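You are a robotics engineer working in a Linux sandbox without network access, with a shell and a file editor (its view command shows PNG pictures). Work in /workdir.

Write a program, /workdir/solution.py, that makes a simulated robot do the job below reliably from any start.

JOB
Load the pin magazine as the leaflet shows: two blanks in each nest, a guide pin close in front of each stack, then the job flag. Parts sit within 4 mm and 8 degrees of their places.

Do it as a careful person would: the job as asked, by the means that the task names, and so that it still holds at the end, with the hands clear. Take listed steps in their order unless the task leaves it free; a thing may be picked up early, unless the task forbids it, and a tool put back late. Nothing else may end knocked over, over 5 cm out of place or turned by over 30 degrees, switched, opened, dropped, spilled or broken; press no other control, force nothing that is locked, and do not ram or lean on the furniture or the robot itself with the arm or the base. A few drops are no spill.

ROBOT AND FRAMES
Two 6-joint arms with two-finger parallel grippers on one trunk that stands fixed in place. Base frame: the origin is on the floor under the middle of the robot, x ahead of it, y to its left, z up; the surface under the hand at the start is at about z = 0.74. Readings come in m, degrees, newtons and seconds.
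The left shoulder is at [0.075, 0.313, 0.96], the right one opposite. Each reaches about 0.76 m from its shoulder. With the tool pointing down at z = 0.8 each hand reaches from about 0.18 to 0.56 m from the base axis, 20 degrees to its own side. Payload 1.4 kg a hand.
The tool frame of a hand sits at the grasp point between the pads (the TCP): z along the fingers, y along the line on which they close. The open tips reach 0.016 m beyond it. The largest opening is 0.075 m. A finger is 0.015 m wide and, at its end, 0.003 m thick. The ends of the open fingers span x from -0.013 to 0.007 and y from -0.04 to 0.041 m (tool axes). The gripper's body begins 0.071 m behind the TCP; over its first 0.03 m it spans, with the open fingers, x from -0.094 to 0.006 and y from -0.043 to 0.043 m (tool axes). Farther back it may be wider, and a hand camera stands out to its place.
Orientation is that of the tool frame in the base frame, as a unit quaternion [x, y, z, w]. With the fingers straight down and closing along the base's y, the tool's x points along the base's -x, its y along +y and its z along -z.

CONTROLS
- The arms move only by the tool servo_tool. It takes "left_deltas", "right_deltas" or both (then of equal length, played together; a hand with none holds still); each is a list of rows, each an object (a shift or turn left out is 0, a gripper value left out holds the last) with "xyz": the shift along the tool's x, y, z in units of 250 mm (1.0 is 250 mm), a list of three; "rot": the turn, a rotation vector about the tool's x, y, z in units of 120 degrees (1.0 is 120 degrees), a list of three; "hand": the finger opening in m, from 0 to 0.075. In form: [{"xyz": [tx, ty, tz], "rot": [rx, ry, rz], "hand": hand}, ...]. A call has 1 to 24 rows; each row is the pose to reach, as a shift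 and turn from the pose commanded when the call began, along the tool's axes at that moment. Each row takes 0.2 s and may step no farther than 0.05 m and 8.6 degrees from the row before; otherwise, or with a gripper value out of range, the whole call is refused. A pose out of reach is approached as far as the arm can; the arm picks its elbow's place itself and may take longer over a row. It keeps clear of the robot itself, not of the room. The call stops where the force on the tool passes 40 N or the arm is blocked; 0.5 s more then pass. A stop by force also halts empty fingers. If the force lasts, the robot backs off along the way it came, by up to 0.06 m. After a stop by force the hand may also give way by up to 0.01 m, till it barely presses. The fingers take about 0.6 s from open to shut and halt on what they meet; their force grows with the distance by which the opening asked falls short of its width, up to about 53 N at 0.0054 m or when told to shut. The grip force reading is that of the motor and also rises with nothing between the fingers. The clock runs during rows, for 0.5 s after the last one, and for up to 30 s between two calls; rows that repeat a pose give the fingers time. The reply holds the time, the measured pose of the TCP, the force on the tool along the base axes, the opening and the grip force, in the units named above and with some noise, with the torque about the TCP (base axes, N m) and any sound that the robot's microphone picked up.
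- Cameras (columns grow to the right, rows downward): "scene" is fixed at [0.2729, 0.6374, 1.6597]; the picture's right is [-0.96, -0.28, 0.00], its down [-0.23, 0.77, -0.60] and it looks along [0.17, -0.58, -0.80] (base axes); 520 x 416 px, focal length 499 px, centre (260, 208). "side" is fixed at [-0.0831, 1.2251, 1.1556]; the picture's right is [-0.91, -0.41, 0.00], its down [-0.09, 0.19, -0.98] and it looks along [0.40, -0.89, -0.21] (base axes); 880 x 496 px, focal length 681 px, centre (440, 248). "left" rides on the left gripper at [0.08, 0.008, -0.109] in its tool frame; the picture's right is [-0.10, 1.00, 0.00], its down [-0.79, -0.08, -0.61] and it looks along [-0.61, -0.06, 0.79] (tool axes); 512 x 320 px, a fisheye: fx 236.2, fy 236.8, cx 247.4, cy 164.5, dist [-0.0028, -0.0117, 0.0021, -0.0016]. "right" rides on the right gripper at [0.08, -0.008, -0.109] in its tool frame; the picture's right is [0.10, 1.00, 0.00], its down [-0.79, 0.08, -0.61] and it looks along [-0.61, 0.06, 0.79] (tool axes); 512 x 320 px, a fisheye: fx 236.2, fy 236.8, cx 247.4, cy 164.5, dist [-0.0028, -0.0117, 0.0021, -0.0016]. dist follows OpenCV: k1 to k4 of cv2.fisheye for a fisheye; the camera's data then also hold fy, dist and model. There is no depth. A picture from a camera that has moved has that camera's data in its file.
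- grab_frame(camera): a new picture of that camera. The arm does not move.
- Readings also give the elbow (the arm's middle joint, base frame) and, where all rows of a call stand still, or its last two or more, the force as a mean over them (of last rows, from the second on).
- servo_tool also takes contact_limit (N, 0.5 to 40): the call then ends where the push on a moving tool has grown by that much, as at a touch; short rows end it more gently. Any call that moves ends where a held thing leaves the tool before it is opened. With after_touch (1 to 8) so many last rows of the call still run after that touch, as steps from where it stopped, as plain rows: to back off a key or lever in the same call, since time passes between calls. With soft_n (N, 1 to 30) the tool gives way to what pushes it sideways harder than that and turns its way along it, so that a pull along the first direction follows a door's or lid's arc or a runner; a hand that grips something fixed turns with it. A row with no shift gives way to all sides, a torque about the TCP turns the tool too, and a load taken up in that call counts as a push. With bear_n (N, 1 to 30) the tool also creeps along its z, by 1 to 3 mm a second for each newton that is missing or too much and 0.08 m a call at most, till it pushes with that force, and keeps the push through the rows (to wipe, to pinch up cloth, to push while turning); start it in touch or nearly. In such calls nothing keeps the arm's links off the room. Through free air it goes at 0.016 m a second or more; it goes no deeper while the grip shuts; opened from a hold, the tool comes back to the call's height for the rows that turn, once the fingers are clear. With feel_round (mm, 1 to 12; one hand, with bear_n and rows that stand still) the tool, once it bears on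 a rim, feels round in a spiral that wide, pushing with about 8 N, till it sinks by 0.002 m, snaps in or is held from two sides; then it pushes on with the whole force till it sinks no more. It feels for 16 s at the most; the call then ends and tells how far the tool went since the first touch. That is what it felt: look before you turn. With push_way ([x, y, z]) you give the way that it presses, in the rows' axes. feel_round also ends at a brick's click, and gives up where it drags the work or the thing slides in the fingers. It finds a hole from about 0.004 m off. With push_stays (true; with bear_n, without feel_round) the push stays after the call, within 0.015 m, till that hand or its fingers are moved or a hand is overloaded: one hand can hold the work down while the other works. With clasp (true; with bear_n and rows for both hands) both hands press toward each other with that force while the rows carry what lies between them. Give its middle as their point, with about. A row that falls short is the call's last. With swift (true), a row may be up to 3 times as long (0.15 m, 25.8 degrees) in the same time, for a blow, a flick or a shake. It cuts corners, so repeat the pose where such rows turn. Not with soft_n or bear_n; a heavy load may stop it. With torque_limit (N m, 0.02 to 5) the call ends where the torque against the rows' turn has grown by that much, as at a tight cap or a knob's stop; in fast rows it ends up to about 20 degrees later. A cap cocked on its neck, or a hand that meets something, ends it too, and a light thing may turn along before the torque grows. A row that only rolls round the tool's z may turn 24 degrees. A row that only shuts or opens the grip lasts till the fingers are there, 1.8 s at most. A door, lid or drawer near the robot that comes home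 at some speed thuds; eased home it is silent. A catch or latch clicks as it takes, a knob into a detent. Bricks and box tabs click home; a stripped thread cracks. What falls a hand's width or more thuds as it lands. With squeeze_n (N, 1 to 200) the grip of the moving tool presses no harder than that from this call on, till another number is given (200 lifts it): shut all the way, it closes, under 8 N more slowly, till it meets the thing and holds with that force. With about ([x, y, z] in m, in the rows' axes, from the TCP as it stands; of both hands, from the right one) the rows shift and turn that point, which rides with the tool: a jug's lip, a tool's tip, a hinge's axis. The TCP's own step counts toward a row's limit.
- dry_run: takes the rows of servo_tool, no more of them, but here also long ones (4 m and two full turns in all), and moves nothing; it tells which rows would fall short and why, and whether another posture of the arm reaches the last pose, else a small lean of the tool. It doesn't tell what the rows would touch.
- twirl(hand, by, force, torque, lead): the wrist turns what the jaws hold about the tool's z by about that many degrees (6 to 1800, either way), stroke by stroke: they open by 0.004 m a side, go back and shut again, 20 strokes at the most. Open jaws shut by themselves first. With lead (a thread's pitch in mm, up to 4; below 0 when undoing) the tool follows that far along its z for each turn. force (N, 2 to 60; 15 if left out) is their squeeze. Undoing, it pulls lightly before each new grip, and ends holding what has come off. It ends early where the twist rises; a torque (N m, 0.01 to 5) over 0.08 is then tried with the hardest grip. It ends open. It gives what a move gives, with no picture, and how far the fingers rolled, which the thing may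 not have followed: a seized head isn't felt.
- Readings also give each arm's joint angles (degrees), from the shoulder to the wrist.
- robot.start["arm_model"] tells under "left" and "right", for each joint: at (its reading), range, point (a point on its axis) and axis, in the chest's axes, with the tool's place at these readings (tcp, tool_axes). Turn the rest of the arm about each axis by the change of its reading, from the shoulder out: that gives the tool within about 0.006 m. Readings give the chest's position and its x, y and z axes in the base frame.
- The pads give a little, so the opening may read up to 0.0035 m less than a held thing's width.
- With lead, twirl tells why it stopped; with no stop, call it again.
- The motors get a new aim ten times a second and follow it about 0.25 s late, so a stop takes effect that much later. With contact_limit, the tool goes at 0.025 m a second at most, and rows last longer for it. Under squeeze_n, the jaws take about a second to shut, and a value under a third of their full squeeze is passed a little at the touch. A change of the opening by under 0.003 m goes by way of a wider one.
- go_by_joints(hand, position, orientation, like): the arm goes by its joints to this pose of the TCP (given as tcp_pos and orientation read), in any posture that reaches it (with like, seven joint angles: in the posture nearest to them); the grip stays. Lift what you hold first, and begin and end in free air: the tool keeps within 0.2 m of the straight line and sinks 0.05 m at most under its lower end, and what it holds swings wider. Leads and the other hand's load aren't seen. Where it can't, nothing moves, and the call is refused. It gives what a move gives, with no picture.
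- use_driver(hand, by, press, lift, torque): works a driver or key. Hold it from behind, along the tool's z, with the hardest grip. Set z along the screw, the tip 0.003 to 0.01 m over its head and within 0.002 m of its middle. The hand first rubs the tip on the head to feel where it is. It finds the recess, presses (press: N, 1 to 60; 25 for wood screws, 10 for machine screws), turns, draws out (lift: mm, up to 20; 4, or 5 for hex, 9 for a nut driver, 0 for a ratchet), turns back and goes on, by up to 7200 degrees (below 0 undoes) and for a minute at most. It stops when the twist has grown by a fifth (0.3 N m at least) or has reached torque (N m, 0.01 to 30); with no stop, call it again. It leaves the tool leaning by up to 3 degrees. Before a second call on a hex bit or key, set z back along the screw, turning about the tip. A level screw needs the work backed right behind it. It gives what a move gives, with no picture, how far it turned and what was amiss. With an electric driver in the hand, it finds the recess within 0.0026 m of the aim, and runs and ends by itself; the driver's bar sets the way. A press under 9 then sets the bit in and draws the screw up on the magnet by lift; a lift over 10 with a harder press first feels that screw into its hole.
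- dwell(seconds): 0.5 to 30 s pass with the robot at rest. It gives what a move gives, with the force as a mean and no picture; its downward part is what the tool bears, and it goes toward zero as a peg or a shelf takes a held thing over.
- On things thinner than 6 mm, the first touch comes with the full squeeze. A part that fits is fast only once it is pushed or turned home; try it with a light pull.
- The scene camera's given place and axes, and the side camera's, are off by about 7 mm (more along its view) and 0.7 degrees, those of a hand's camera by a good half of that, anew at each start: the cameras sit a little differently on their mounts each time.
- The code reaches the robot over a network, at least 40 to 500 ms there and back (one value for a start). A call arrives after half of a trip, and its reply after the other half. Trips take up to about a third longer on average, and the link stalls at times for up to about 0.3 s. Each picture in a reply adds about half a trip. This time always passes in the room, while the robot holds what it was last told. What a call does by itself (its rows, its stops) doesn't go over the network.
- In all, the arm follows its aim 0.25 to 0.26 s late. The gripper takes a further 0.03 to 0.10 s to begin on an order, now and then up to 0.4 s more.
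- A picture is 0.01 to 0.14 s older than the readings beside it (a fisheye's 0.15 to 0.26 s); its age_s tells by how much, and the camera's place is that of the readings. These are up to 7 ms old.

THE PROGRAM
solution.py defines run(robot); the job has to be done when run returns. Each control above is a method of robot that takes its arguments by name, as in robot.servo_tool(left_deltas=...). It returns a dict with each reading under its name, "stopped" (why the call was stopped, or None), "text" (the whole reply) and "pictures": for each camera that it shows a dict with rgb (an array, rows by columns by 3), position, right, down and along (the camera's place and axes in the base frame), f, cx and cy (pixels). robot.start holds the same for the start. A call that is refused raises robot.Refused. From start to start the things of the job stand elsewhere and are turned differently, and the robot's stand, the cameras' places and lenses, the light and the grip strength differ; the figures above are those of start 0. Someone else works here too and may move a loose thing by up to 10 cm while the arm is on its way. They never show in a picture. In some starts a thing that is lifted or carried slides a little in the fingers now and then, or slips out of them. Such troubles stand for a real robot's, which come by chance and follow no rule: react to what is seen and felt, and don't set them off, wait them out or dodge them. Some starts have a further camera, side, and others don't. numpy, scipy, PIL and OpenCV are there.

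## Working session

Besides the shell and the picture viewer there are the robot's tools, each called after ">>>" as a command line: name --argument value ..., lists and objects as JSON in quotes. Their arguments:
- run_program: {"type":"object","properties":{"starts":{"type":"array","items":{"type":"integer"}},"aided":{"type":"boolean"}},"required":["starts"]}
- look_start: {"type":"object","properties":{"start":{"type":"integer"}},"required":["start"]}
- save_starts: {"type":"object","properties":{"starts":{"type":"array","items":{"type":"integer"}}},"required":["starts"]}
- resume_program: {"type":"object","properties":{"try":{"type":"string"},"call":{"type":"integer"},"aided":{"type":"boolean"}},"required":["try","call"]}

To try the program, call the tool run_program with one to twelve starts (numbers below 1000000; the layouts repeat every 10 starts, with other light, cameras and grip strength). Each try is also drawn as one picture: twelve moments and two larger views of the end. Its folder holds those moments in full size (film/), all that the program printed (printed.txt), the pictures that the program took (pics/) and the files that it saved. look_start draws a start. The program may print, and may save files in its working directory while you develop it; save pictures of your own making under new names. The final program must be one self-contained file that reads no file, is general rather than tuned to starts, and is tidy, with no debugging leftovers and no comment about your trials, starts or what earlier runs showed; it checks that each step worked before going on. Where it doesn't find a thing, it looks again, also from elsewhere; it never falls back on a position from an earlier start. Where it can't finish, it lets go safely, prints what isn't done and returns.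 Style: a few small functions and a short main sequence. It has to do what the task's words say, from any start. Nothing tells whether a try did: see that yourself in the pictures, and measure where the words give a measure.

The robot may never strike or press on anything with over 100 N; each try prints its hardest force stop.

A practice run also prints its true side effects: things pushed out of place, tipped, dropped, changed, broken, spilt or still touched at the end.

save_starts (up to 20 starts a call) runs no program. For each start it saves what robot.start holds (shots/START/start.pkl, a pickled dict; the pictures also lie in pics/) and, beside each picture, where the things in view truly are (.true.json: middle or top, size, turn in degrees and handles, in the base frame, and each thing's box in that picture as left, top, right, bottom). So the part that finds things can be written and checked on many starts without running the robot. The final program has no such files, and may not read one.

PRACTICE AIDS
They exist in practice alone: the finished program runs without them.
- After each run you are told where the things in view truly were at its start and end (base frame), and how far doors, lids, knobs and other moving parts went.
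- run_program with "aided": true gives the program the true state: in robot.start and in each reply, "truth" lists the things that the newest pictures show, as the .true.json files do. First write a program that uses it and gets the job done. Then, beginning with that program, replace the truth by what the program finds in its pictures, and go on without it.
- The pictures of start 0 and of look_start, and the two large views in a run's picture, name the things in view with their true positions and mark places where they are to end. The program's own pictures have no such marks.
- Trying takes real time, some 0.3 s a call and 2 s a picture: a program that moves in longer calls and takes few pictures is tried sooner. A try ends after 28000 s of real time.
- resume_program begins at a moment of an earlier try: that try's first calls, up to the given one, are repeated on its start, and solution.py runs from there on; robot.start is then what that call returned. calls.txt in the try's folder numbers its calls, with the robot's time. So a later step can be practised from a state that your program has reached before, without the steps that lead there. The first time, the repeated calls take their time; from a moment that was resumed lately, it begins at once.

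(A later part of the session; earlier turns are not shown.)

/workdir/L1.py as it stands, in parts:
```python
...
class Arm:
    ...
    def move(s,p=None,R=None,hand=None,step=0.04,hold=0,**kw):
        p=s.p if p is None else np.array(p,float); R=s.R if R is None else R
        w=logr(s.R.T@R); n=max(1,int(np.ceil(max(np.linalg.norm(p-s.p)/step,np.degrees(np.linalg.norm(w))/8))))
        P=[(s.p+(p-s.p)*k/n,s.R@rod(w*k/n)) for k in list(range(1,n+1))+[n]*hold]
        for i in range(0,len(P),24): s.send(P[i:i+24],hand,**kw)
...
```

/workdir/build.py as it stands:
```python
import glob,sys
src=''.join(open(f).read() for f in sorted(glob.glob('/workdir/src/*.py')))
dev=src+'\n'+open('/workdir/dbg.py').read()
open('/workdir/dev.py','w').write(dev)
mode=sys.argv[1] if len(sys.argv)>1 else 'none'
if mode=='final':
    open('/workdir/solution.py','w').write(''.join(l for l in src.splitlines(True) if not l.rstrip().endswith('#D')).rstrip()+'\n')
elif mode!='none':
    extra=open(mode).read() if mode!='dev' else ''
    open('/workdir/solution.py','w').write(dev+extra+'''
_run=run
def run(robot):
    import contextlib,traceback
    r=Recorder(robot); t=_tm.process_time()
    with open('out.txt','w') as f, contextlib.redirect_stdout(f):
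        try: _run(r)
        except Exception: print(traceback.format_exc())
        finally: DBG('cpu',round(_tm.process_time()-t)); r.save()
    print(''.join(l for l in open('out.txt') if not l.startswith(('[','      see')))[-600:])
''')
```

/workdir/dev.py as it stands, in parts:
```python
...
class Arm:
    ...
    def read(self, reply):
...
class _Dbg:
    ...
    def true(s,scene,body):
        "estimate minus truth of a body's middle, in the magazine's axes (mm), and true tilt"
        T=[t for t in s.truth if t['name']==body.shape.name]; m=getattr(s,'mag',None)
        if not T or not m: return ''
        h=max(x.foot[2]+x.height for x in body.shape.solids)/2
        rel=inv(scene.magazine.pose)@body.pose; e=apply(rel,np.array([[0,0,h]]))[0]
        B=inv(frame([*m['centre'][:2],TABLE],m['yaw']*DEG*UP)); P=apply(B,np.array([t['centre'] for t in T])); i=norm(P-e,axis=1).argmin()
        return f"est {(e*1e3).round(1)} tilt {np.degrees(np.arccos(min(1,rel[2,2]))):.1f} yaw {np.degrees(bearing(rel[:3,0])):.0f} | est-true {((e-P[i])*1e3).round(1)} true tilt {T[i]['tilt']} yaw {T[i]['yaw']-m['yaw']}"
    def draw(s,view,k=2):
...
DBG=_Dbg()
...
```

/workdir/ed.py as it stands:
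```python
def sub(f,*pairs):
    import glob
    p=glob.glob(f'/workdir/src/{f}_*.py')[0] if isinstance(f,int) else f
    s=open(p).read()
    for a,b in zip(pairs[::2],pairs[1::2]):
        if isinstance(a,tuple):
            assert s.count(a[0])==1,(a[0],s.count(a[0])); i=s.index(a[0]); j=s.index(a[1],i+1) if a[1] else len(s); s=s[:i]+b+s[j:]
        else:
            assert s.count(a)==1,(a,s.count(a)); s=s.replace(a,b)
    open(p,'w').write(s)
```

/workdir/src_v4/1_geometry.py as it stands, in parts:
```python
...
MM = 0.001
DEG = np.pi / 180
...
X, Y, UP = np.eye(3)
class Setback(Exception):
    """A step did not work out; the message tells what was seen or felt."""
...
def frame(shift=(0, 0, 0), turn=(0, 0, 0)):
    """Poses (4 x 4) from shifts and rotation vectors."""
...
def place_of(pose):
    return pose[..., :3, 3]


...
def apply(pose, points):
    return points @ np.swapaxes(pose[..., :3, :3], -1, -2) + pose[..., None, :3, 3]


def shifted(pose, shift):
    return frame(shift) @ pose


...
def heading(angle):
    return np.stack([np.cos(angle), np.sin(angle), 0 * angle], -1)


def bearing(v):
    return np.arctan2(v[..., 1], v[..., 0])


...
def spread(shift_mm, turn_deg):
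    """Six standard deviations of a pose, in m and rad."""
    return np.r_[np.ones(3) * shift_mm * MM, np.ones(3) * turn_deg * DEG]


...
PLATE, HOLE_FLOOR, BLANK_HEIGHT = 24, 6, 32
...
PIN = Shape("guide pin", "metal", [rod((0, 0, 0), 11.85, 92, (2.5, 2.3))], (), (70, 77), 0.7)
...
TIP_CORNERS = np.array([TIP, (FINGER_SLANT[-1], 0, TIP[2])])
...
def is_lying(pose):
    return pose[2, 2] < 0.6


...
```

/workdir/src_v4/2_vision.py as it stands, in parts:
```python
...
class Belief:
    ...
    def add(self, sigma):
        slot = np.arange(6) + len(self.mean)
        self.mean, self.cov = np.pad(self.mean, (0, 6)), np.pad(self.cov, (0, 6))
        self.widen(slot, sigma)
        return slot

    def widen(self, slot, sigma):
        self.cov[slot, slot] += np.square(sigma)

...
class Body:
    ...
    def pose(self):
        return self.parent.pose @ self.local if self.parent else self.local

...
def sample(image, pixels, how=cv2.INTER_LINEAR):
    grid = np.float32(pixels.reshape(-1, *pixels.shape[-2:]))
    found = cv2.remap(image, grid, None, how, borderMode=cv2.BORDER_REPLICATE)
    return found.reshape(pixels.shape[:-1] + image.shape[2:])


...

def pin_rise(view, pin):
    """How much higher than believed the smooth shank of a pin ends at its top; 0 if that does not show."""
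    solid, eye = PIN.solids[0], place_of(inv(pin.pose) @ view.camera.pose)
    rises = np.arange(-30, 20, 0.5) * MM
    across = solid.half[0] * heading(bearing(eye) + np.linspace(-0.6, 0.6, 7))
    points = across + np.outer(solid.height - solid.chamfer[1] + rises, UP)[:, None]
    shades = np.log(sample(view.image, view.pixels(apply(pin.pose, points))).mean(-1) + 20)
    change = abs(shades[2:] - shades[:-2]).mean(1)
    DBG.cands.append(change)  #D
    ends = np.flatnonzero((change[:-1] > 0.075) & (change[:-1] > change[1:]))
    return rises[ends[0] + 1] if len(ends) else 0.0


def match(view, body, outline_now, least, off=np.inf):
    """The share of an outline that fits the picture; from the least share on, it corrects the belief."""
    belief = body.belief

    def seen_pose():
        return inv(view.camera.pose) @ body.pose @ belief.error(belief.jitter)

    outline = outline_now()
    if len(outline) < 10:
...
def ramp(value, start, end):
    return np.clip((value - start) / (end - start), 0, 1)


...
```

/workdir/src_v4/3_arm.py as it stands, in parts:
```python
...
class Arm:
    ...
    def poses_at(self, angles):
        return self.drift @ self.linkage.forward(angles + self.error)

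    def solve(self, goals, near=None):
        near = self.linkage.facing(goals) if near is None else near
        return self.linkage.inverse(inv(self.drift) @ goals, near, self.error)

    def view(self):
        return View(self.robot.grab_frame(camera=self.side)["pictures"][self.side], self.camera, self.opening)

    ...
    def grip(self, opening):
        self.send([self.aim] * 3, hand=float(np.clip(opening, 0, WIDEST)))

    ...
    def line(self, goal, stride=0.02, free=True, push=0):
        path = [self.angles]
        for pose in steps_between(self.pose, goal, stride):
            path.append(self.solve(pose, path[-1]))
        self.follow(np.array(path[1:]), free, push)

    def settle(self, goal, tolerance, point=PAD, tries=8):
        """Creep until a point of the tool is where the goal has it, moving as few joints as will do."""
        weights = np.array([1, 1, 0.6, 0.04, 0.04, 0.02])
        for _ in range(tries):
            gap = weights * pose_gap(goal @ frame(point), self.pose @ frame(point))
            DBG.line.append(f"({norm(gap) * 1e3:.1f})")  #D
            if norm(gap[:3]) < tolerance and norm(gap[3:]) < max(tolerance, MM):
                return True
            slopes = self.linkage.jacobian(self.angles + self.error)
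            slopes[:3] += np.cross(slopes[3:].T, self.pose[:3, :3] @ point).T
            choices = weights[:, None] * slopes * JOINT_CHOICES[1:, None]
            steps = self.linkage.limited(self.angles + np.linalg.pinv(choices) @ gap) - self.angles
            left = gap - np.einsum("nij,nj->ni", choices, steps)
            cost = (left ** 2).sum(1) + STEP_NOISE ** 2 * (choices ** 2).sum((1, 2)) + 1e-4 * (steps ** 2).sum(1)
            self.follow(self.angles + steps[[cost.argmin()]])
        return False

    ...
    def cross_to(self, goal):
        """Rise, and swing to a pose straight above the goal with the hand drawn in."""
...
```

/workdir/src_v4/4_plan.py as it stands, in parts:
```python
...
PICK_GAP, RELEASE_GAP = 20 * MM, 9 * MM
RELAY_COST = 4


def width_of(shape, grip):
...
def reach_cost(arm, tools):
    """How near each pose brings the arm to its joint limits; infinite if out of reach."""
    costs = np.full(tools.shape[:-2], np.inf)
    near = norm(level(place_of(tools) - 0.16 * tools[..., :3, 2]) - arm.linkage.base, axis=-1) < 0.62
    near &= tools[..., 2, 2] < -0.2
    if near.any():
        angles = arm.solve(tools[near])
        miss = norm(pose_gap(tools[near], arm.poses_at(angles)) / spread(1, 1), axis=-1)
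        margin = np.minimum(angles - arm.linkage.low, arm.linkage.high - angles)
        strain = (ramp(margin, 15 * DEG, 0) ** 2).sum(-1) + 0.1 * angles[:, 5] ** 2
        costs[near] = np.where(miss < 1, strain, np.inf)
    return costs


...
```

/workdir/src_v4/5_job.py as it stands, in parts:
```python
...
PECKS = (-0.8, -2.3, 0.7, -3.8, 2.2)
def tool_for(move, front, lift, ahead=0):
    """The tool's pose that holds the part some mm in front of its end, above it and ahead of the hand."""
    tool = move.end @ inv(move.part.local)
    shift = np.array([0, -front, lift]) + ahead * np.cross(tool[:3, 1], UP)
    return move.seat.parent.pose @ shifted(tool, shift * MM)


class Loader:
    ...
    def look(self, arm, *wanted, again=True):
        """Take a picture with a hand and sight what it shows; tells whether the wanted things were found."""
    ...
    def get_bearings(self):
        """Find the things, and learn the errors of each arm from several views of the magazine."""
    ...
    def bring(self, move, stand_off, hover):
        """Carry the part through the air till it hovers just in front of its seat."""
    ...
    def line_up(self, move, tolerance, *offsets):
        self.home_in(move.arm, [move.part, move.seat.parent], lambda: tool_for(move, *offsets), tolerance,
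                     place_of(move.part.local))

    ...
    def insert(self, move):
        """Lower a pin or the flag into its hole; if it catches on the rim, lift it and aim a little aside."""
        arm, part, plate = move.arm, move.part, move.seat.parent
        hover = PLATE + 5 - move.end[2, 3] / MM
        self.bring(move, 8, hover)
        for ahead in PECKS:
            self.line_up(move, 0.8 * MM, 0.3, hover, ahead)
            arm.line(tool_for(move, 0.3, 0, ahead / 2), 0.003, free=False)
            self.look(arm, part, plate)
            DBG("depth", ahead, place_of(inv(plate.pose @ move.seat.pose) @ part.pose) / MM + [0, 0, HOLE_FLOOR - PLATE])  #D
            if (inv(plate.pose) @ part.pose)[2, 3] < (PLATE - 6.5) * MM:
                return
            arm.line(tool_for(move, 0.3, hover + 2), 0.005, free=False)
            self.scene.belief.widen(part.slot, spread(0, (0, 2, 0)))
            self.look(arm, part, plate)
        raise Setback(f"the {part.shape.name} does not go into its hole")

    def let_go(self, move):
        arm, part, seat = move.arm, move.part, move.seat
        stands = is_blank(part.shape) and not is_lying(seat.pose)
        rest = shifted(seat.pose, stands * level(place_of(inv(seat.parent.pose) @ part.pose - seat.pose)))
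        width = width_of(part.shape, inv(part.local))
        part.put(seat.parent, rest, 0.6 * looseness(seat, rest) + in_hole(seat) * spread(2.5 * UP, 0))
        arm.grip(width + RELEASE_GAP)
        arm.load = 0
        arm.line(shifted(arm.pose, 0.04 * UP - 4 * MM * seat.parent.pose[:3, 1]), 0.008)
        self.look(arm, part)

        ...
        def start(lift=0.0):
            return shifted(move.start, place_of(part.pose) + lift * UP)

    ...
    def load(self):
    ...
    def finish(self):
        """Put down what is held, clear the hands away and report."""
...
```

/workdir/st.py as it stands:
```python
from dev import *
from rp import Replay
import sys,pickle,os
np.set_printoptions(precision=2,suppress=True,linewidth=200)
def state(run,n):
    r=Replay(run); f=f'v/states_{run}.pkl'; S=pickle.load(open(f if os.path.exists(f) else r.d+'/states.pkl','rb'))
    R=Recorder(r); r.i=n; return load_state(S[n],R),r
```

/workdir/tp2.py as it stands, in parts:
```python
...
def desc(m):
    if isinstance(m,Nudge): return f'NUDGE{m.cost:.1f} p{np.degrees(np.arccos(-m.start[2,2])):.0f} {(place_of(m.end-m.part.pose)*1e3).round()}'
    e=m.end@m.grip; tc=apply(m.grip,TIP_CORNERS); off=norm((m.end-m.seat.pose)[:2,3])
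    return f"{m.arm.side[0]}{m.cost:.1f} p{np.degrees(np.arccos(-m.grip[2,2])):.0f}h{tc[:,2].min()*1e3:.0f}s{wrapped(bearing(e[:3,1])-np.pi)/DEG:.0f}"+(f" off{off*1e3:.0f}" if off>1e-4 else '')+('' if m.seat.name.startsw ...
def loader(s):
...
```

```bash
cd /workdir && export OMP_NUM_THREADS=1 OPENBLAS_NUM_THREADS=1 && python - <<'E'
from ed import sub
sub(2,('def pin_rise(view, pin):','def match('),'''def pin_rise(view, pin):
    """How much higher than believed the smooth shank of a held pin ends above the fingertips; 0 if unseen."""
    solid, eye = PIN.solids[0], place_of(inv(pin.pose) @ view.camera.pose)
    heights = apply(inv(pin.local), TIP_CORNERS)[:, 2].min() + np.arange(2, 42, 0.5) * MM
    across = solid.half[0] * heading(bearing(eye) + np.linspace(-0.6, 0.6, 7))
    pixels = view.pixels(apply(pin.pose, across + np.outer(heights, UP)[:, None]))
    shades = np.log(sample(view.image, pixels).mean(-1) + 20)
    change = abs(shades[2:] - shades[:-2]).mean(1)
    DBG.cands.append(change)  #D
    ends = np.flatnonzero((change[:-1] > 0.075) & (change[:-1] > change[1:]))
    return heights[ends[0] + 1] - solid.height + solid.chamfer[1] if len(ends) else 0.0


''')
sub(3,'''        for _ in range(tries):
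            gap = weights''','''        for allowed in np.linspace(tolerance, 1.6 * tolerance, tries):
            gap = weights''','''if norm(gap[:3]) < tolerance and norm(gap[3:]) < max(tolerance, MM):
                return True''','''if norm(gap[:3]) < allowed and norm(gap[3:]) < max(allowed, MM):
                return''','''steps[[cost.argmin()]])
        return False''','''steps[[cost.argmin()]])''')
sub(4,'''strain = (ramp(margin, 15 * DEG, 0) ** 2).sum(-1) + 0.1 * angles[:, 5] ** 2''','''strain = ramp(margin, EASY_MARGINS, 0) ** 2 @ LIMIT_COSTS + 0.1 * angles[:, 5] ** 2''',
'RELAY_COST = 4\n','RELAY_COST = 4\nEASY_MARGINS, LIMIT_COSTS = np.array([15, 15, 25, 15, 15, 15]) * DEG, np.array([1, 1, 3, 1, 1, 1])\n')
sub(5,('PECKS = ','\n'),'PECKS = (-0.5, -1.2, 0.2, -2, 1, -3)',
('        hover = PLATE + 5','    def let_go'),'''        rim = PLATE - move.end[2, 3] / MM

        def depth():
            self.look(arm, part, plate)
            DBG("depth", ahead, place_of(inv(plate.pose @ move.seat.pose) @ part.pose) / MM + [0, 0, HOLE_FLOOR - PLATE])  #D
            return PLATE - (inv(plate.pose) @ part.pose)[2, 3] / MM

        self.bring(move, 8, rim + 5)
        for ahead in PECKS:
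            self.line_up(move, 0.8 * MM, 0, rim + 5, ahead)
            for push in (0, 2.5):
                arm.line(tool_for(move, 0, rim - 4, ahead), 0.003, free=False, push=push)
            if depth() > 1.5:
                arm.line(tool_for(move, 0, 0), 0.003, free=False)
                if depth() > 6.5:
                    return
            arm.line(tool_for(move, 0, rim + 7), 0.005, free=False)
            self.scene.belief.widen(part.slot, spread(0, (0, 1.5, 0)))
            self.look(arm, part, plate)
        raise Setback(f"the {part.shape.name} does not go into its hole")

''')
sub('tp2.py',"+' LY'*is_lying(m.seat.pose).item()","+' LY'*is_lying(m.seat.pose).item()+''.join(f' {c}{e:.0f}' for c,T in (('E',None if m.start is None else m.part.parent.pose@m.start@m.grip),('e',m.seat.parent.pose@m.end@m.grip)) if T is not None and (e:=m.arm.solve(T)[2]/DEG)<46)")
E
python build.py; python tp2.py 'range(5)' > v/p1.txt & python tp2.py 'range(5,10)' > v/p2.txt; wait; cat v/p1.txt v/p2.txt | sed 's/ off0//g; s/s0 / /g'
```

```text
0 20 l0.1 p35h12 | r0.0 p35h12 | r0.9 p45h12 | r0.9 p45h12 | r0.2 p45h12 | r0.0 p35h12 | l0.9 p45h12 | r0.9 p45h12 | l1.1 p35h77 | l1.3 p35h77s-10 | l1.1 p35h77 | l1.1 p35h77 | l0.1 p35h46s0
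1 16 r0.2 p45h12 | r0.0 p35h12 | r0.9 p45h12 | r0.9 p45h12 | r0.3 p45h12 | r0.4 p52h12 | r0.9 p45h12 | r1.0 p45h12 | l1.1 p35h77 | r1.4 p52h77 | l1.2 p35h77s-10 | l1.7 p52h77s-20 | l0.3 p45h46s0
2 30 r4.2 p35h12s-50 a free spot[0.48 0.1 ] | l0.2 p45h12s10 | r0.8 p35h12s10 | r1.9 p0h12s-180 e45 | r1.7 p0h12s-180 | r4.2 p35h12s-50 a free spot[0.48 0.1 ] | l0.2 p45h12s10 | r1.0 p45h12s20 | r2.8 p0h12s-180 e40 | r3.6 p45h12s10 | l1.2 p45h77 | l1.1 p35h77 | l1.1 p35h77 | l1.1 p35h77 | l0.1 p35h46s0
3 25 r0.0 p35h12 | r7.2 p61h24s-30 e36 | r1.1 p52h12 | r3.6 p52h12s-10 e45 | r0.0 p35h12 | r7.1 p61h24s-30 e37 | r1.1 p52h12 | r3.8 p56h12s-10 | l1.6 p35h77s-180 | l2.9 p59h77s-150 | l1.5 p35h77s-20 | l1.9 p45h77s-160 | l1.8 p12h46 e45
4 24 r0.0 p35h12 | r0.2 p45h12 | r0.9 p45h12 | r0.9 p45h12 | r0.4 p52h12 | NUDGE14.0 p78 [-11.  56.   0.] | r5.5 p61h24 E32 | r1.0 p45h12 | r2.1 p56h12 E45 | l1.2 p35h77 | r1.2 p45h77 | l1.2 p35h77s-10 | r1.6 p56h77 | l0.5 p52h46s0
5 19 r0.0 p35h12 | r0.6 p52h12s-10 | r0.9 p45h12 | r1.0 p45h12 | r0.0 p35h12 | r1.2 p56h12s-10 | r0.9 p45h12 | r1.2 p45h12 | l1.4 p35h77 | l5.4 p35h70s-90 a free hole[ 0.   -0.04] | r1.4 p52h77 | l1.3 p35h77 | l1.8 p45h77s-30 | l0.3 p24h46s-90
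6 18 l0.0 p35h12 | r0.1 p35h12 | l1.0 p45h12 | r0.9 p45h12 | r3.2 p52h12s30 | r0.2 p45h12 | r1.3 p52h12 | r0.9 p45h12 | l1.1 p35h77 | l1.1 p35h77 | l1.1 p35h77 | l1.1 p35h77 | l0.0 p35h46s0
7 41 r0.1 p35h12 | l6.8 p56h12s-40 off7 | l4.5 p56h12s-40 SLIDE0 | r1.3 p52h12 | r5.5 p35h12s-50 a free spot[0.4 0. ] | l1.5 p0h12s-180 | r0.1 p35h12 | r10.8 p52h12s-60 a free spot[ 0.48 -0.05] | l6.5 p52h12s-40 off7 | l4.6 p59h12s-40 SLIDE0 | r1.4 p52h12 e46 | r5.7 p45h12s-50 a free spot[0.4 0. ] | l1.6 p0h12s-180 | l1.5 p35h77s-180 | l1.9 p45h77s-160 | l1.5 p35h77s-180 | l1.5 p35h77s-180 | l3.0 p0h46s0
8 28 l0.4 p45h12s10 | r0.5 p35h12 | l4.2 p59h20 E36 | r1.5 p45h12 | r4.2 p35h12s-40 a free spot[0.45 0.13] | l0.2 p45h12s10 | r0.5 p35h12 | r4.9 p35h12s-40 a free spot[0.45 0.13] | l0.9 p45h12 | r1.5 p45h12 | l1.2 p45h77 | l1.1 p35h77 | l1.1 p35h77 | l1.1 p35h77 | l0.0 p35h46s0
9 17 l0.2 p45h12 | r0.1 p35h12 | r1.4 p52h12 | r0.9 p45h12 | r3.2 p52h12s30 | r0.5 p52h12 | r1.6 p52h12 e44 | r0.9 p45h12 | l1.1 p35h77 | l1.1 p35h77 | l1.1 p35h77 | l1.1 p35h77 | l0.0 p35h46s0
```

```bash
cd /workdir && export OMP_NUM_THREADS=1 OPENBLAS_NUM_THREADS=1 && ls v/mv_* | sed 's/.*mv_//; s/_[0-9]*.pkl//' | sort | uniq -c; cat > t28.py <<'E'
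import dev,sys
dev.EASY_MARGINS[:]=15*dev.DEG; dev.LIMIT_COSTS[:]=1
exec(open('pas.py').read())
E
(python t28.py 015_start23,015_start27,025_start24 pin > v/p1.txt 2>&1 &  python t28.py 015_start28,015_start32 pin > v/p2.txt 2>&1; wait); cat v/p1.txt v/p2.txt
```

```text
      5 014_start23
      5 014_start32
23 304 guide fwd/side/z first [ 2.4 -0.  -1.7] 3rd [ 2.1  0.4 -0.8] last [ 1.7 -0.4 -1. ] share [0.86 0.74]
23 330 guide fwd/side/z first [4.7 4.5 9.2] 3rd [ 0.3 -0.3  0.1] last [ 1.  -0.1  0.3] share [0.88 0.83]
23 355 guide fwd/side/z first [ 0.1 -0.4 -0.9] 3rd [ 0.3  0.4 -0.1] last [ 0.5 -0.2 -0.2] share [0.88 0.84]
23 401 guide fwd/side/z first [ 0.6 -0.3 -0.8] 3rd [ 0.7  0.4 -0.4] last [ 0.9 -0.  -0.1] share [0.88 0.8 ]
27 434 guide fwd/side/z first [ 0.3 -0.7  0. ] 3rd [ 0.5 -0.8  0.1] last [ 0.5 -0.7 -0.3] share [0.85 0.74]
27 457 guide fwd/side/z first [-1.4  0.9  0.8] 3rd [-1.3  0.2  0.1] last [-1.   0.5  0.4] share [0.92 0.82]
27 504 guide fwd/side/z first [-0.4 -0.9 -0.3] 3rd [ 0.2 -0.7 -0.5] last [ 0.8  0.1 -0. ] share [0.93 0.86]
27 532 guide fwd/side/z first [-0.2 -1.3 -0.9] 3rd [-0.3 -0.8 -0.5] last [-0.4 -0.5 -0.4] share [0.87 0.8 ]
24 29 guide fwd/side/z first [-1.   0.9  0.2] 3rd [-1.8 -0.   0.4] last [-1.4 -0.   0.8] share [0.9  0.86]
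24 148 guide fwd/side/z first [-0.6 -0.3  0. ] 3rd [-0.1  0.3  0.2] last [-0.7  0.3  0.1] share [0.75 0.66]
28 282 guide fwd/side/z first [-1.2  1.2  0.1] 3rd [-0.9 -0.   0.2] last [-1.2  0.8 -0.4] share [0.88 0.83]
28 314 guide fwd/side/z first [ 1.6  0.8 -1. ] 3rd [ 0.7  0.3 -0. ] last [0.2 0.5 0. ] share [0.87 0.79]
28 340 guide fwd/side/z first [-0.4  0.6 -0.2] 3rd [-0.3  1.2 -0.3] last [ 0.2  0.7 -0.4] share [0.92 0.76]
28 420 guide fwd/side/z first [-0.1  1.   0. ] 3rd [0.7 0.8 0.1] last [ 0.4  0.4 -0.2] share [0.94 0.87]
32 334 guide fwd/side/z first [ 1.5 -0.4 -0.7] 3rd [ 0.4 -0.1 -0.4] last [ 0.3  0.2 -0.3] share [0.81 0.73]
32 374 guide fwd/side/z first [ 0.4  0.6 -0.7] 3rd [-0.9 -0.3 -0.7] last [-1.1 -0.1 -0.3] share [0.85 0.8 ]
32 401 guide fwd/side/z first [ 0.5  0.1 -0.5] 3rd [ 0.4  0.3 -1. ] last [-0.2 -0.1 -0.5] share [0.89 0.85]
32 425 guide fwd/side/z first [ 0.1  0.3 -0.7] 3rd [-0.5  0.2 -0.7] last [-0.6  0.3 -0.1] share [0.91 0.87]
```

```bash
cd /workdir && cat > x4.py <<'E'

_bring=Loader.bring; _dropped=set()
def bring(self, move, stand_off, hover):
    arm=move.arm; name=move.part.shape.name
    if name not in _dropped:
        _dropped.add(name)
        arm.line(shifted(arm.pose, 35 * MM * UP), 0.007)
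        goal=tool_for(move, stand_off, hover)
        mid=arm.poses_at(.6*arm.angles+.4*arm.solve(goal))
        arm.cross_to(mid)
        if name=='small blank':
            arm.line(shifted(arm.pose@frame(turn=85*DEG*UP),-.03*UP))
        DBG('DROP',name)
        r=arm.robot.servo_tool(**{f'{arm.side}_deltas':[{'hand':min(.075,arm.opening+.012)}]*3})
        arm.grip(0)
    _bring(self,move,stand_off,hover)
Loader.bring=bring
def run(robot):
    L=Loader(robot); L.get_bearings()
    L.scene.seats=[L.scene.seats[i] for i in (0,2,8,12)]
    L.load(); L.finish()
E
python build.py x4.py
```

```text
(no output)
```

>>> run_program --starts '[30,31,36,39]' --aided true

```text
start 30: the program ran to its end; ended at 367 s after 170 calls; force stops 0; side effects: none; picture: runs/026_start30/film.png
truly, at the start (base frame, m): pin magazine middle [0.453, 0.08, 0.789], turned -69.0 degrees; large blank middle [0.347, -0.154, 0.756], turned -89.0 degrees; large blank middle [0.539, -0.378, 0.756], turned 132.0 degrees; small blank middle [0.431, -0.25, 0.756], turned -41.0 degrees; small blank middle [0.661, -0.157, 0.756], turned 79.0 degrees; small blank middle [0.532, -0.142, 0.756], turned 10.0 degrees; small blank middle [0.337, -0.222, 0.756], turned -26.0 degrees; large blank middle [0.651, -0.268, 0.756], turned -142.0 degrees; large blank middle [0.518, -0.238, 0.756], turned 46.0 degrees; guide pin middle [0.578, 0.416, 0.792], turned -121.0 degrees; guide pin middle [0.555, 0.377, 0.792], turned -121.0 degrees; guide pin middle [0.532, 0.338, 0.792], turned -121.0 degrees; guide pin middle [0.621, 0.39, 0.792], turned -121.0 degrees; job flag middle [0.574, 0.313, 0.781], turned -121.0 degrees
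truly, at the end (base frame, m): pin magazine middle [0.453, 0.08, 0.789], turned -69.0 degrees; large blank middle [0.416, 0.205, 0.78], turned -50.0 degrees; large blank middle [0.539, -0.378, 0.756], turned 132.0 degrees; small blank middle [0.431, -0.25, 0.756], turned -41.0 degrees; small blank middle [0.661, -0.157, 0.756], turned 79.0 degrees; small blank middle [0.33, 0.024, 0.756], turned 24.0 degrees; small blank middle [0.337, -0.222, 0.756], turned -26.0 degrees; large blank middle [0.651, -0.268, 0.756], turned -142.0 degrees; large blank middle [0.518, -0.238, 0.756], turned 46.0 degrees; guide pin middle [0.578, 0.416, 0.792], turned -121.0 degrees; guide pin middle [0.555, 0.377, 0.792], turned -121.0 degrees; guide pin middle [0.532, 0.338, 0.792], turned -121.0 degrees; guide pin middle [0.621, 0.39, 0.792], turned -121.0 degrees; job flag middle [0.574, 0.313, 0.781], turned -121.0 degrees
ce.
Setback: no grip brings a small blank to its place.
Setback: no grip brings a small blank to its place.
Setback: no grip brings a small blank to its place.
Setback: no grip brings a small blank to its place.
Setback: no grip brings a small blank to its place.
Setback: no grip brings a small blank to its place.
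Setback: no grip brings a small blank to its place.
Setback: no grip brings a small blank to its place.
Setback: no grip brings a small blank to its place.
Setback: no grip brings a small blank to its place.
Not done: the lower blank of nest 2, the guide pin of nest 1, the job flag.

start 31: the program ran to its end; ended at 511 s after 275 calls; force stops 0; side effects: none; picture: runs/026_start31/film.png
truly, at the start (base frame, m): pin magazine middle [0.561, -0.043, 0.789], turned -76.0 degrees; large blank middle [0.421, -0.278, 0.756], turned -76.0 degrees; large blank middle [0.625, -0.492, 0.756], turned -96.0 degrees; small blank middle [0.4, -0.381, 0.756], turned -47.0 degrees; small blank middle [0.642, -0.267, 0.756], turned -78.0 degrees; small blank middle [0.561, -0.324, 0.756], turned 21.0 degrees; small blank middle [0.462, -0.473, 0.756], turned -41.0 degrees; large blank middle [0.728, -0.387, 0.756], turned 9.0 degrees; large blank middle [0.57, -0.406, 0.756], turned 20.0 degrees; guide pin middle [0.448, 0.353, 0.792], turned -121.0 degrees; guide pin middle [0.425, 0.314, 0.792], turned -121.0 degrees; guide pin middle [0.402, 0.276, 0.792], turned -121.0 degrees; guide pin middle [0.491, 0.327, 0.792], turned -121.0 degrees; job flag middle [0.444, 0.25, 0.781], turned -121.0 degrees; pin rack middle [0.446, 0.301, 0.753], turned -121.0 degrees
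truly, at the end (base frame, m): pin magazine middle [0.561, -0.043, 0.789], turned -76.0 degrees; large blank middle [0.421, -0.278, 0.756], turned -76.0 degrees; large blank middle [0.673, -0.244, 0.756], turned -68.0 degrees; small blank middle [0.4, -0.381, 0.756], turned -47.0 degrees; small blank middle [0.57, 0.004, 0.78], turned -91.0 degrees; small blank middle [0.561, -0.323, 0.756], turned 21.0 degrees; small blank middle [0.631, -0.355, 0.758], turned -112.0 degrees; large blank middle [0.728, -0.387, 0.756], turned 9.0 degrees; large blank middle [0.54, 0.085, 0.78], turned 24.0 degrees; guide pin middle [0.448, 0.353, 0.792], turned -121.0 degrees; guide pin middle [0.425, 0.314, 0.792], turned -121.0 degrees; guide pin middle [0.402, 0.276, 0.792], turned -121.0 degrees; guide pin middle [0.512, 0.232, 0.786], turned -135.0 degrees; job flag middle [0.444, 0.25, 0.781], turned -121.0 degrees

Setback: the fingers shut to 0 mm on a guide pin.
Setback: the fingers shut to 0 mm on a guide pin.
Setback: the fingers shut to 0 mm on a guide pin.
Setback: the fingers shut to 0 mm on a guide pin.
Setback: the fingers shut to 0 mm on a guide pin.
Setback: the fingers shut to 0 mm on a guide pin.
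Setback: the fingers shut to 0 mm on a guide pin.
Setback: the fingers shut to 0 mm on a guide pin.
Setback: the fingers shut to 0 mm on a guide pin.
Setback: the fingers shut to 0 mm on a guide pin.
Setback: the fingers shut to 0 mm on a guide pin.
Not done: the guide pin of nest 1, the job flag.

start 36: the program ran to its end; ended at 642 s after 232 calls; force stops 0; side effects: none; picture: runs/026_start36/film.png
truly, at the start (base frame, m): pin magazine middle [0.498, 0.033, 0.789], turned -108.0 degrees; large blank middle [0.392, -0.203, 0.756], turned -80.0 degrees; large blank middle [0.696, -0.389, 0.756], turned -85.0 degrees; small blank middle [0.49, -0.256, 0.756], turned -63.0 degrees; small blank middle [0.648, -0.209, 0.756], turned -56.0 degrees; small blank middle [0.579, -0.198, 0.756], turned -77.0 degrees; small blank middle [0.378, -0.276, 0.756], turned 77.0 degrees; large blank middle [0.678, -0.304, 0.756], turned 27.0 degrees; large blank middle [0.589, -0.343, 0.756], turned 13.0 degrees; guide pin middle [0.52, 0.412, 0.792], turned -98.0 degrees; guide pin middle [0.514, 0.367, 0.792], turned -98.0 degrees; guide pin middle [0.507, 0.323, 0.792], turned -98.0 degrees; guide pin middle [0.57, 0.404, 0.792], turned -98.0 degrees; job flag middle [0.556, 0.315, 0.781], turned -98.0 degrees; pin rack middle [0.538, 0.364, 0.753], turned -98.0 degrees
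truly, at the end (base frame, m): pin magazine middle [0.498, 0.033, 0.789], turned -108.0 degrees; large blank middle [0.548, 0.152, 0.78], turned 122.0 degrees; large blank middle [0.696, -0.389, 0.756], turned -85.0 degrees; small blank middle [0.53, 0.067, 0.78], turned -110.0 degrees; small blank middle [0.648, -0.209, 0.756], turned -56.0 degrees; small blank middle [0.579, -0.198, 0.756], turned -77.0 degrees; small blank middle [0.388, -0.144, 0.758], turned -60.0 degrees; large blank middle [0.678, -0.304, 0.756], turned 27.0 degrees; large blank middle [0.589, -0.343, 0.756], turned 13.0 degrees; guide pin middle [0.52, 0.412, 0.792], turned -98.0 degrees; guide pin middle [0.52, 0.287, 0.786], turned -110.0 degrees; guide pin middle [0.507, 0.323, 0.792], turned -98.0 degrees; guide pin middle [0.57, 0.404, 0.792], turned -98.0 degrees; job flag middle [0.556, 0.315, 0.781], turned -98.0 degrees
ngers.
Setback: the guide pin is not where it was.
Setback: no grip brings a guide pin to its place.
Setback: no grip brings a guide pin to its place.
Setback: no grip brings a guide pin to its place.
Setback: no grip brings a guide pin to its place.
Setback: no grip brings a guide pin to its place.
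Setback: no grip brings a guide pin to its place.
Setback: no grip brings a guide pin to its place.
Setback: no grip brings a guide pin to its place.
Setback: no grip brings a guide pin to its place.
Setback: no grip brings a guide pin to its place.
Not done: the guide pin of nest 1, the job flag.

start 39: the program ran to its end; ended at 607 s after 246 calls; force stops 0; side effects: none; picture: runs/026_start39/film.png
truly, at the start (base frame, m): pin magazine middle [0.502, 0.037, 0.789], turned -108.0 degrees; large blank middle [0.455, -0.21, 0.756], turned 28.0 degrees; large blank middle [0.635, -0.461, 0.756], turned -90.0 degrees; small blank middle [0.499, -0.298, 0.756], turned -58.0 degrees; small blank middle [0.645, -0.298, 0.756], turned -45.0 degrees; small blank middle [0.528, -0.192, 0.756], turned 17.0 degrees; small blank middle [0.456, -0.396, 0.756], turned -32.0 degrees; large blank middle [0.738, -0.363, 0.756], turned 13.0 degrees; large blank middle [0.602, -0.382, 0.756], turned 46.0 degrees; guide pin middle [0.479, 0.376, 0.792], turned -115.0 degrees; guide pin middle [0.46, 0.335, 0.792], turned -115.0 degrees; guide pin middle [0.441, 0.294, 0.792], turned -115.0 degrees; guide pin middle [0.524, 0.354, 0.792], turned -115.0 degrees; job flag middle [0.486, 0.273, 0.781], turned -115.0 degrees; pin rack middle [0.483, 0.324, 0.753], turned -115.0 degrees
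truly, at the end (base frame, m): pin magazine middle [0.502, 0.037, 0.789], turned -108.0 degrees; large blank middle [0.553, 0.156, 0.78], turned 105.0 degrees; large blank middle [0.635, -0.461, 0.756], turned -90.0 degrees; small blank middle [0.499, -0.298, 0.756], turned -58.0 degrees; small blank middle [0.645, -0.298, 0.756], turned -45.0 degrees; small blank middle [0.286, 0.101, 0.758], turned 179.0 degrees; small blank middle [0.456, -0.396, 0.756], turned -32.0 degrees; large blank middle [0.738, -0.363, 0.756], turned 13.0 degrees; large blank middle [0.602, -0.382, 0.756], turned 46.0 degrees; guide pin middle [0.479, 0.376, 0.792], turned -115.0 degrees; guide pin middle [0.46, 0.335, 0.792], turned -115.0 degrees; guide pin middle [0.441, 0.294, 0.792], turned -115.0 degrees; guide pin middle [0.524, 0.354, 0.792], turned -115.0 degrees; job flag middle [0.486, 0.273, 0.781], turned -115.0 degrees
all blank is no longer between the fingers.
Setback: the small blank does not show clearly.
Setback: the small blank does not show clearly.
Setback: the small blank does not show clearly.
Setback: the small blank does not show clearly.
Setback: the small blank does not show clearly.
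Setback: the small blank does not show clearly.
Setback: the small blank does not show clearly.
Setback: the small blank does not show clearly.
Setback: the small blank does not show clearly.
Setback: the small blank does not show clearly.
Not done: the lower blank of nest 2, the guide pin of nest 1, the job flag.
```

```bash
cd /workdir && for s in 30 31 36 39; do echo "== $s"; grep -E "DROP|SETB|MOVE|FOUND|LOST|REPLY" runs/026_start$s/out.txt | awk '{n=substr($1,2)+0} n>5' | sed 's/ yaw [-0-9.]*//g; s/est-true/e/; s/true tilt/tt/; s/  */ /g; s/\[ /[/g; s/ \]/]/g; s/ tip.*//; s/SETBACK work_on/SB/' | cut -c1-130 | head -26; done
```

```text
== 30
[7] FOUND small blank 2.82 est [239.2 -217. 16.] tilt 0.0 | e [-1.2 -0.5 -0.] tt 0
[27] MOVE the lower blank of nest 1 left 0.1 pitch 35 spin 0
[41] DROP large blank
[43] SB the large blank is no longer between the fingers
[44] SETBACK grip the large blank is no longer between the fingers
[49] FOUND large blank 2.85 est [69.6 -85.7 16.] tilt 0.0 | e [-0.3 0.1 -0.] tt 0
[49] MOVE the lower blank of nest 1 left 0.2 pitch 35 spin 0
[77] MOVE the lower blank of nest 2 right 0.9 pitch 45 spin 0
[91] DROP small blank
[138] SB the right hand stays 9 mm off its goal
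[139] MOVE the lower blank of nest 2 right 0.8 pitch 45 spin 0
[149] REPLY {'stopped': 'stopped in row 3 (right hand): the arm was blocked (hand on something outside); the commanded pose is now
[149] SB the right arm stopped: stopped in row 3 (right hand): the arm was blocked (hand on something outside); the commanded pose
[150] SB no grip brings a small blank to its place
[151] SB no grip brings a small blank to its place
[152] SB no grip brings a small blank to its place
[153] SB no grip brings a small blank to its place
[154] SB no grip brings a small blank to its place
[155] SB no grip brings a small blank to its place
[156] SB no grip brings a small blank to its place
[157] SB no grip brings a small blank to its place
[158] SB no grip brings a small blank to its place
[159] SB no grip brings a small blank to its place
[160] SB no grip brings a small blank to its place
[161] SB no grip brings a small blank to its place
== 31
[14] FOUND small blank 2.69 est [236.4 23.3 16.] tilt 0.0 | e [-0.5 -1.1 -0.] tt 0
[28] MOVE the lower blank of nest 1 right 0.2 pitch 45 spin 0
[42] DROP large blank
[43] REPLY {'heard': 'thud'}
[44] SB the large blank is no longer between the fingers
[45] SETBACK grip the large blank is no longer between the fingers
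[49] FOUND large blank 2.64 est [222.2 59.7 16.] tilt 0.0 | e [-0.9 -0.1 -0.] tt 0
[49] MOVE the lower blank of nest 1 right 0.2 pitch 45 spin 0
[73] MOVE the lower blank of nest 2 right 0.9 pitch 45 spin 0
[86] DROP small blank
[88] SB the small blank is no longer between the fingers
[89] SETBACK grip the small blank is no longer between the fingers
[102] FOUND small blank 2.38 est [379.9 177.3 16.] tilt 0.0 | e [60.2 184.9 -2.] tt 90
[102] MOVE the lower blank of nest 2 right 0.9 pitch 45 spin 0
[126] MOVE the guide pin of nest 1 left 0.0 pitch 35 spin -40
[140] DROP guide pin
[142] SB the guide pin is no longer between the fingers
[143] SETBACK grip the guide pin is no longer between the fingers
[145] FOUND guide pin 0.52 est [-24.2 -50.1 29.9] tilt 90.0 | e [254.5 -69.1 -16.1] tt 0
[145] MOVE the guide pin of nest 1 right 2.8 pitch 56 spin 30
[156] SB the fingers shut to 0 mm on a guide pin
[156] MOVE the guide pin of nest 1 right 2.8 pitch 56 spin 30
[169] SB the fingers shut to 0 mm on a guide pin
[169] MOVE the guide pin of nest 1 right 3.0 pitch 56 spin 30
[181] SB the fingers shut to 0 mm on a guide pin
[181] MOVE the guide pin of nest 1 right 3.2 pitch 56 spin 30
== 36
[27] MOVE the lower blank of nest 1 left 0.0 pitch 35 spin 0
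[42] DROP large blank
[44] SB the large blank is no longer between the fingers
[45] SETBACK grip the large blank is no longer between the fingers
[50] FOUND large blank 2.5 est [86.5 7.8 40.] tilt 0.0 | e [0.7 -0.1 -0.] tt 180
[50] MOVE the lower blank of nest 1 left 0.0 pitch 35 spin 0
[76] MOVE the lower blank of nest 2 left 0.9 pitch 45 spin 0
[90] DROP small blank
[92] SB the small blank is no longer between the fingers
[93] SETBACK grip the small blank is no longer between the fingers
[98] FOUND small blank 0.43 est [195. -54.8 18.] tilt 90.0 | e [-7.3 -4.9 -0.] tt 90
[98] MOVE the lower blank of nest 2 right 7.3 pitch 59 spin 0
[104] SB the small blank does not show clearly
[107] FOUND small blank 2.36 est [-599.4 -505.3 16.] tilt 0.0 | e [-801.8 -455.3 -2.] tt 90
[107] MOVE the lower blank of nest 2 left 0.9 pitch 45 spin 0
[113] LOST small blank
[113] SB the small blank is not where it was
[123] FOUND small blank 2.52 est [59.2 239.6 16.] tilt 0.0 | e [-124.6 22.2 -0.] tt 0
[123] MOVE the lower blank of nest 2 right 1.3 pitch 52 spin 0
[144] LOST small blank
[149] MOVE the guide pin of nest 1 left 0.0 pitch 35 spin 0
[163] DROP guide pin
[164] REPLY {'heard': 'thud'}
[165] SB the guide pin is no longer between the fingers
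[166] SETBACK grip the guide pin is no longer between the fingers
[177] FOUND guide pin 1.0 est [-323.2 -88. 52.] tilt 0.1 | e [44.1 8.2 -0.] tt 0
== 39
[28] MOVE the lower blank of nest 1 left 0.2 pitch 45 spin 0
[42] DROP large blank
[43] REPLY {'heard': 'thud'}
[44] SB the large blank is no longer between the fingers
[45] SETBACK grip the large blank is no longer between the fingers
[50] FOUND large blank 2.73 est [90.5 140.3 16.] tilt 0.0 | e [-0.1 1.6 -0.] tt 180
[50] MOVE the lower blank of nest 1 left 2.0 pitch 45 spin 0
[78] MOVE the lower blank of nest 2 right 1.4 pitch 52 spin 0
[92] DROP small blank
[94] SB the small blank is no longer between the fingers
[95] SETBACK grip the small blank is no longer between the fingers
[100] FOUND small blank 0.65 est [159.9 195.6 18.] tilt 90.0 | e [-0.9 1.3 -0.] tt 90
[100] MOVE a free spot right 11.4 pitch 90 spin 0
[128] MOVE the lower blank of nest 2 left 1.1 pitch 52 spin 0
[138] SB the small blank does not show clearly
[143] FOUND small blank 0.49 est [8.4 -225. 18.] tilt 90.0 | e [2.5 0.2 -0.] tt 90
[143] MOVE the lower blank of nest 2 left 1.3 pitch 56 spin 0
[150] SB the small blank does not show clearly
[155] FOUND small blank 0.49 est [8.3 -225.1 18.] tilt 90.0 | e [2.4 0.1 -0.] tt 90
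[155] MOVE the lower blank of nest 2 left 1.5 pitch 56 spin 0
[161] SB the small blank does not show clearly
[166] FOUND small blank 0.48 est [8.2 -225. 18.] tilt 90.0 | e [2.4 0.2 -0.] tt 90
[166] MOVE the lower blank of nest 2 left 1.6 pitch 52 spin 0
[172] SB the small blank does not show clearly
[177] FOUND small blank 0.52 est [8.4 -224.8 18.] tilt 90.0 | e [2.5 0.4 -0.] tt 90
[177] MOVE the lower blank of nest 2 left 1.9 pitch 63 spin 0
```

```bash
cd /workdir && cat > t29.py <<'E'
import glob,pickle,re,numpy as np
for d in sorted(glob.glob('runs/0[0-2]*')):
    try: t=open(d+'/out.txt').read()
    except Exception: continue
    if 'DROP' in t: continue
    E=re.findall(r"\[(\d+)\] REPLY \{'stopped': ['\"](.*(?:left the|slip|leaves|lost).*)",t)+re.findall(r'\[(\d+)\] SETBACK work_on (.*no longer.*)',t)
    print(d[5:],t.count('MOVE'),end='; ')
    if E:
        log=pickle.load(open(d+'/rec.pkl','rb'))[1]
        for n,w in E:
            n=int(n); k=log[n-1][1]; side=[x for x in k if 'deltas' in x][0][:-7]
            c=max(int(x) for x in re.findall(r'\[(\d+)\] closed',t) if int(x)<=n)
            print('\n   ',n,'closed at',c,'moved',np.round((np.array(log[n-1][2][side+'_tcp_pos'])-log[c-1][2][side+'_tcp_pos'])*1e3),'dt',round(log[n-1][2]['time']-log[c-1][2]['time'],1),'w',log[c-1][2][side+'_opening'],w[:90])
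E
python t29.py
```

```text
008_start6 1; 009_start6 1; 010_start6 5; 
    173 closed at 170 moved [ -1.   0. 135.] dt 4.6 w 0.0488 stopped in row 8 (right hand): the held thing left the tool; the commanded pose is now the
011_start14 0; 011_start3 14; 011_start6 14; 011_start7 15; 012_start20 14; 012_start21 16; 
    142 closed at 141 moved [ 9.  1. 42.] dt 2.7 w 0.0493 stopped in row 8 (right hand): the held thing left the tool; the commanded pose is now the

    239 closed at 238 moved [ 5. -2. 40.] dt 2.8 w 0.0351 stopped in row 8 (right hand): the held thing left the tool; the commanded pose is now the
012_start22 16; 012_start23 11; 012_start24 6; 012_start25 14; 012_start26 19; 012_start27 23; 012_start28 10; 012_start29 17; 012_start32 15; 
    420 closed at 418 moved [ 1.  0. 36.] dt 2.9 w 0.0107 stopped in row 1 (left hand): the held thing left the tool; the commanded pose is now the 

    419 closed at 418 moved [ 1.  0. 36.] dt 2.2 w 0.0107 the guide pin is no longer between the fingers
012_start34 5; 013_start27 0; 014_start23 5; 014_start32 5; 015_start23 17; 
    232 closed at 231 moved [ 2.  0. 36.] dt 3.0 w 0.0349 stopped in row 8 (right hand): the held thing left the tool; the commanded pose is now the

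    274 closed at 272 moved [  1.   0. 132.] dt 4.5 w 0.0349 stopped in row 8 (right hand): the held thing left the tool; the commanded pose is now the

    396 closed at 395 moved [ 2.  0. 34.] dt 2.5 w 0.0109 stopped in row 8 (left hand): the held thing left the tool; the commanded pose is now the 
015_start24 7; 015_start27 19; 015_start28 17; 015_start32 16; 015_start34 9; 016_start24 0; 017_start24 0; 018_start24 0; 019_start24 0; 020_start24 0; 021_start24 11; 022_start24 0; 023_start32 0; Traceback (most recent call last):
  File "/workdir/t29.py", line 12, in <module>
    c=max(int(x) for x in re.findall(r'\[(\d+)\] closed',t) if int(x)<=n)
ValueError: max() iterable argument is empty
```

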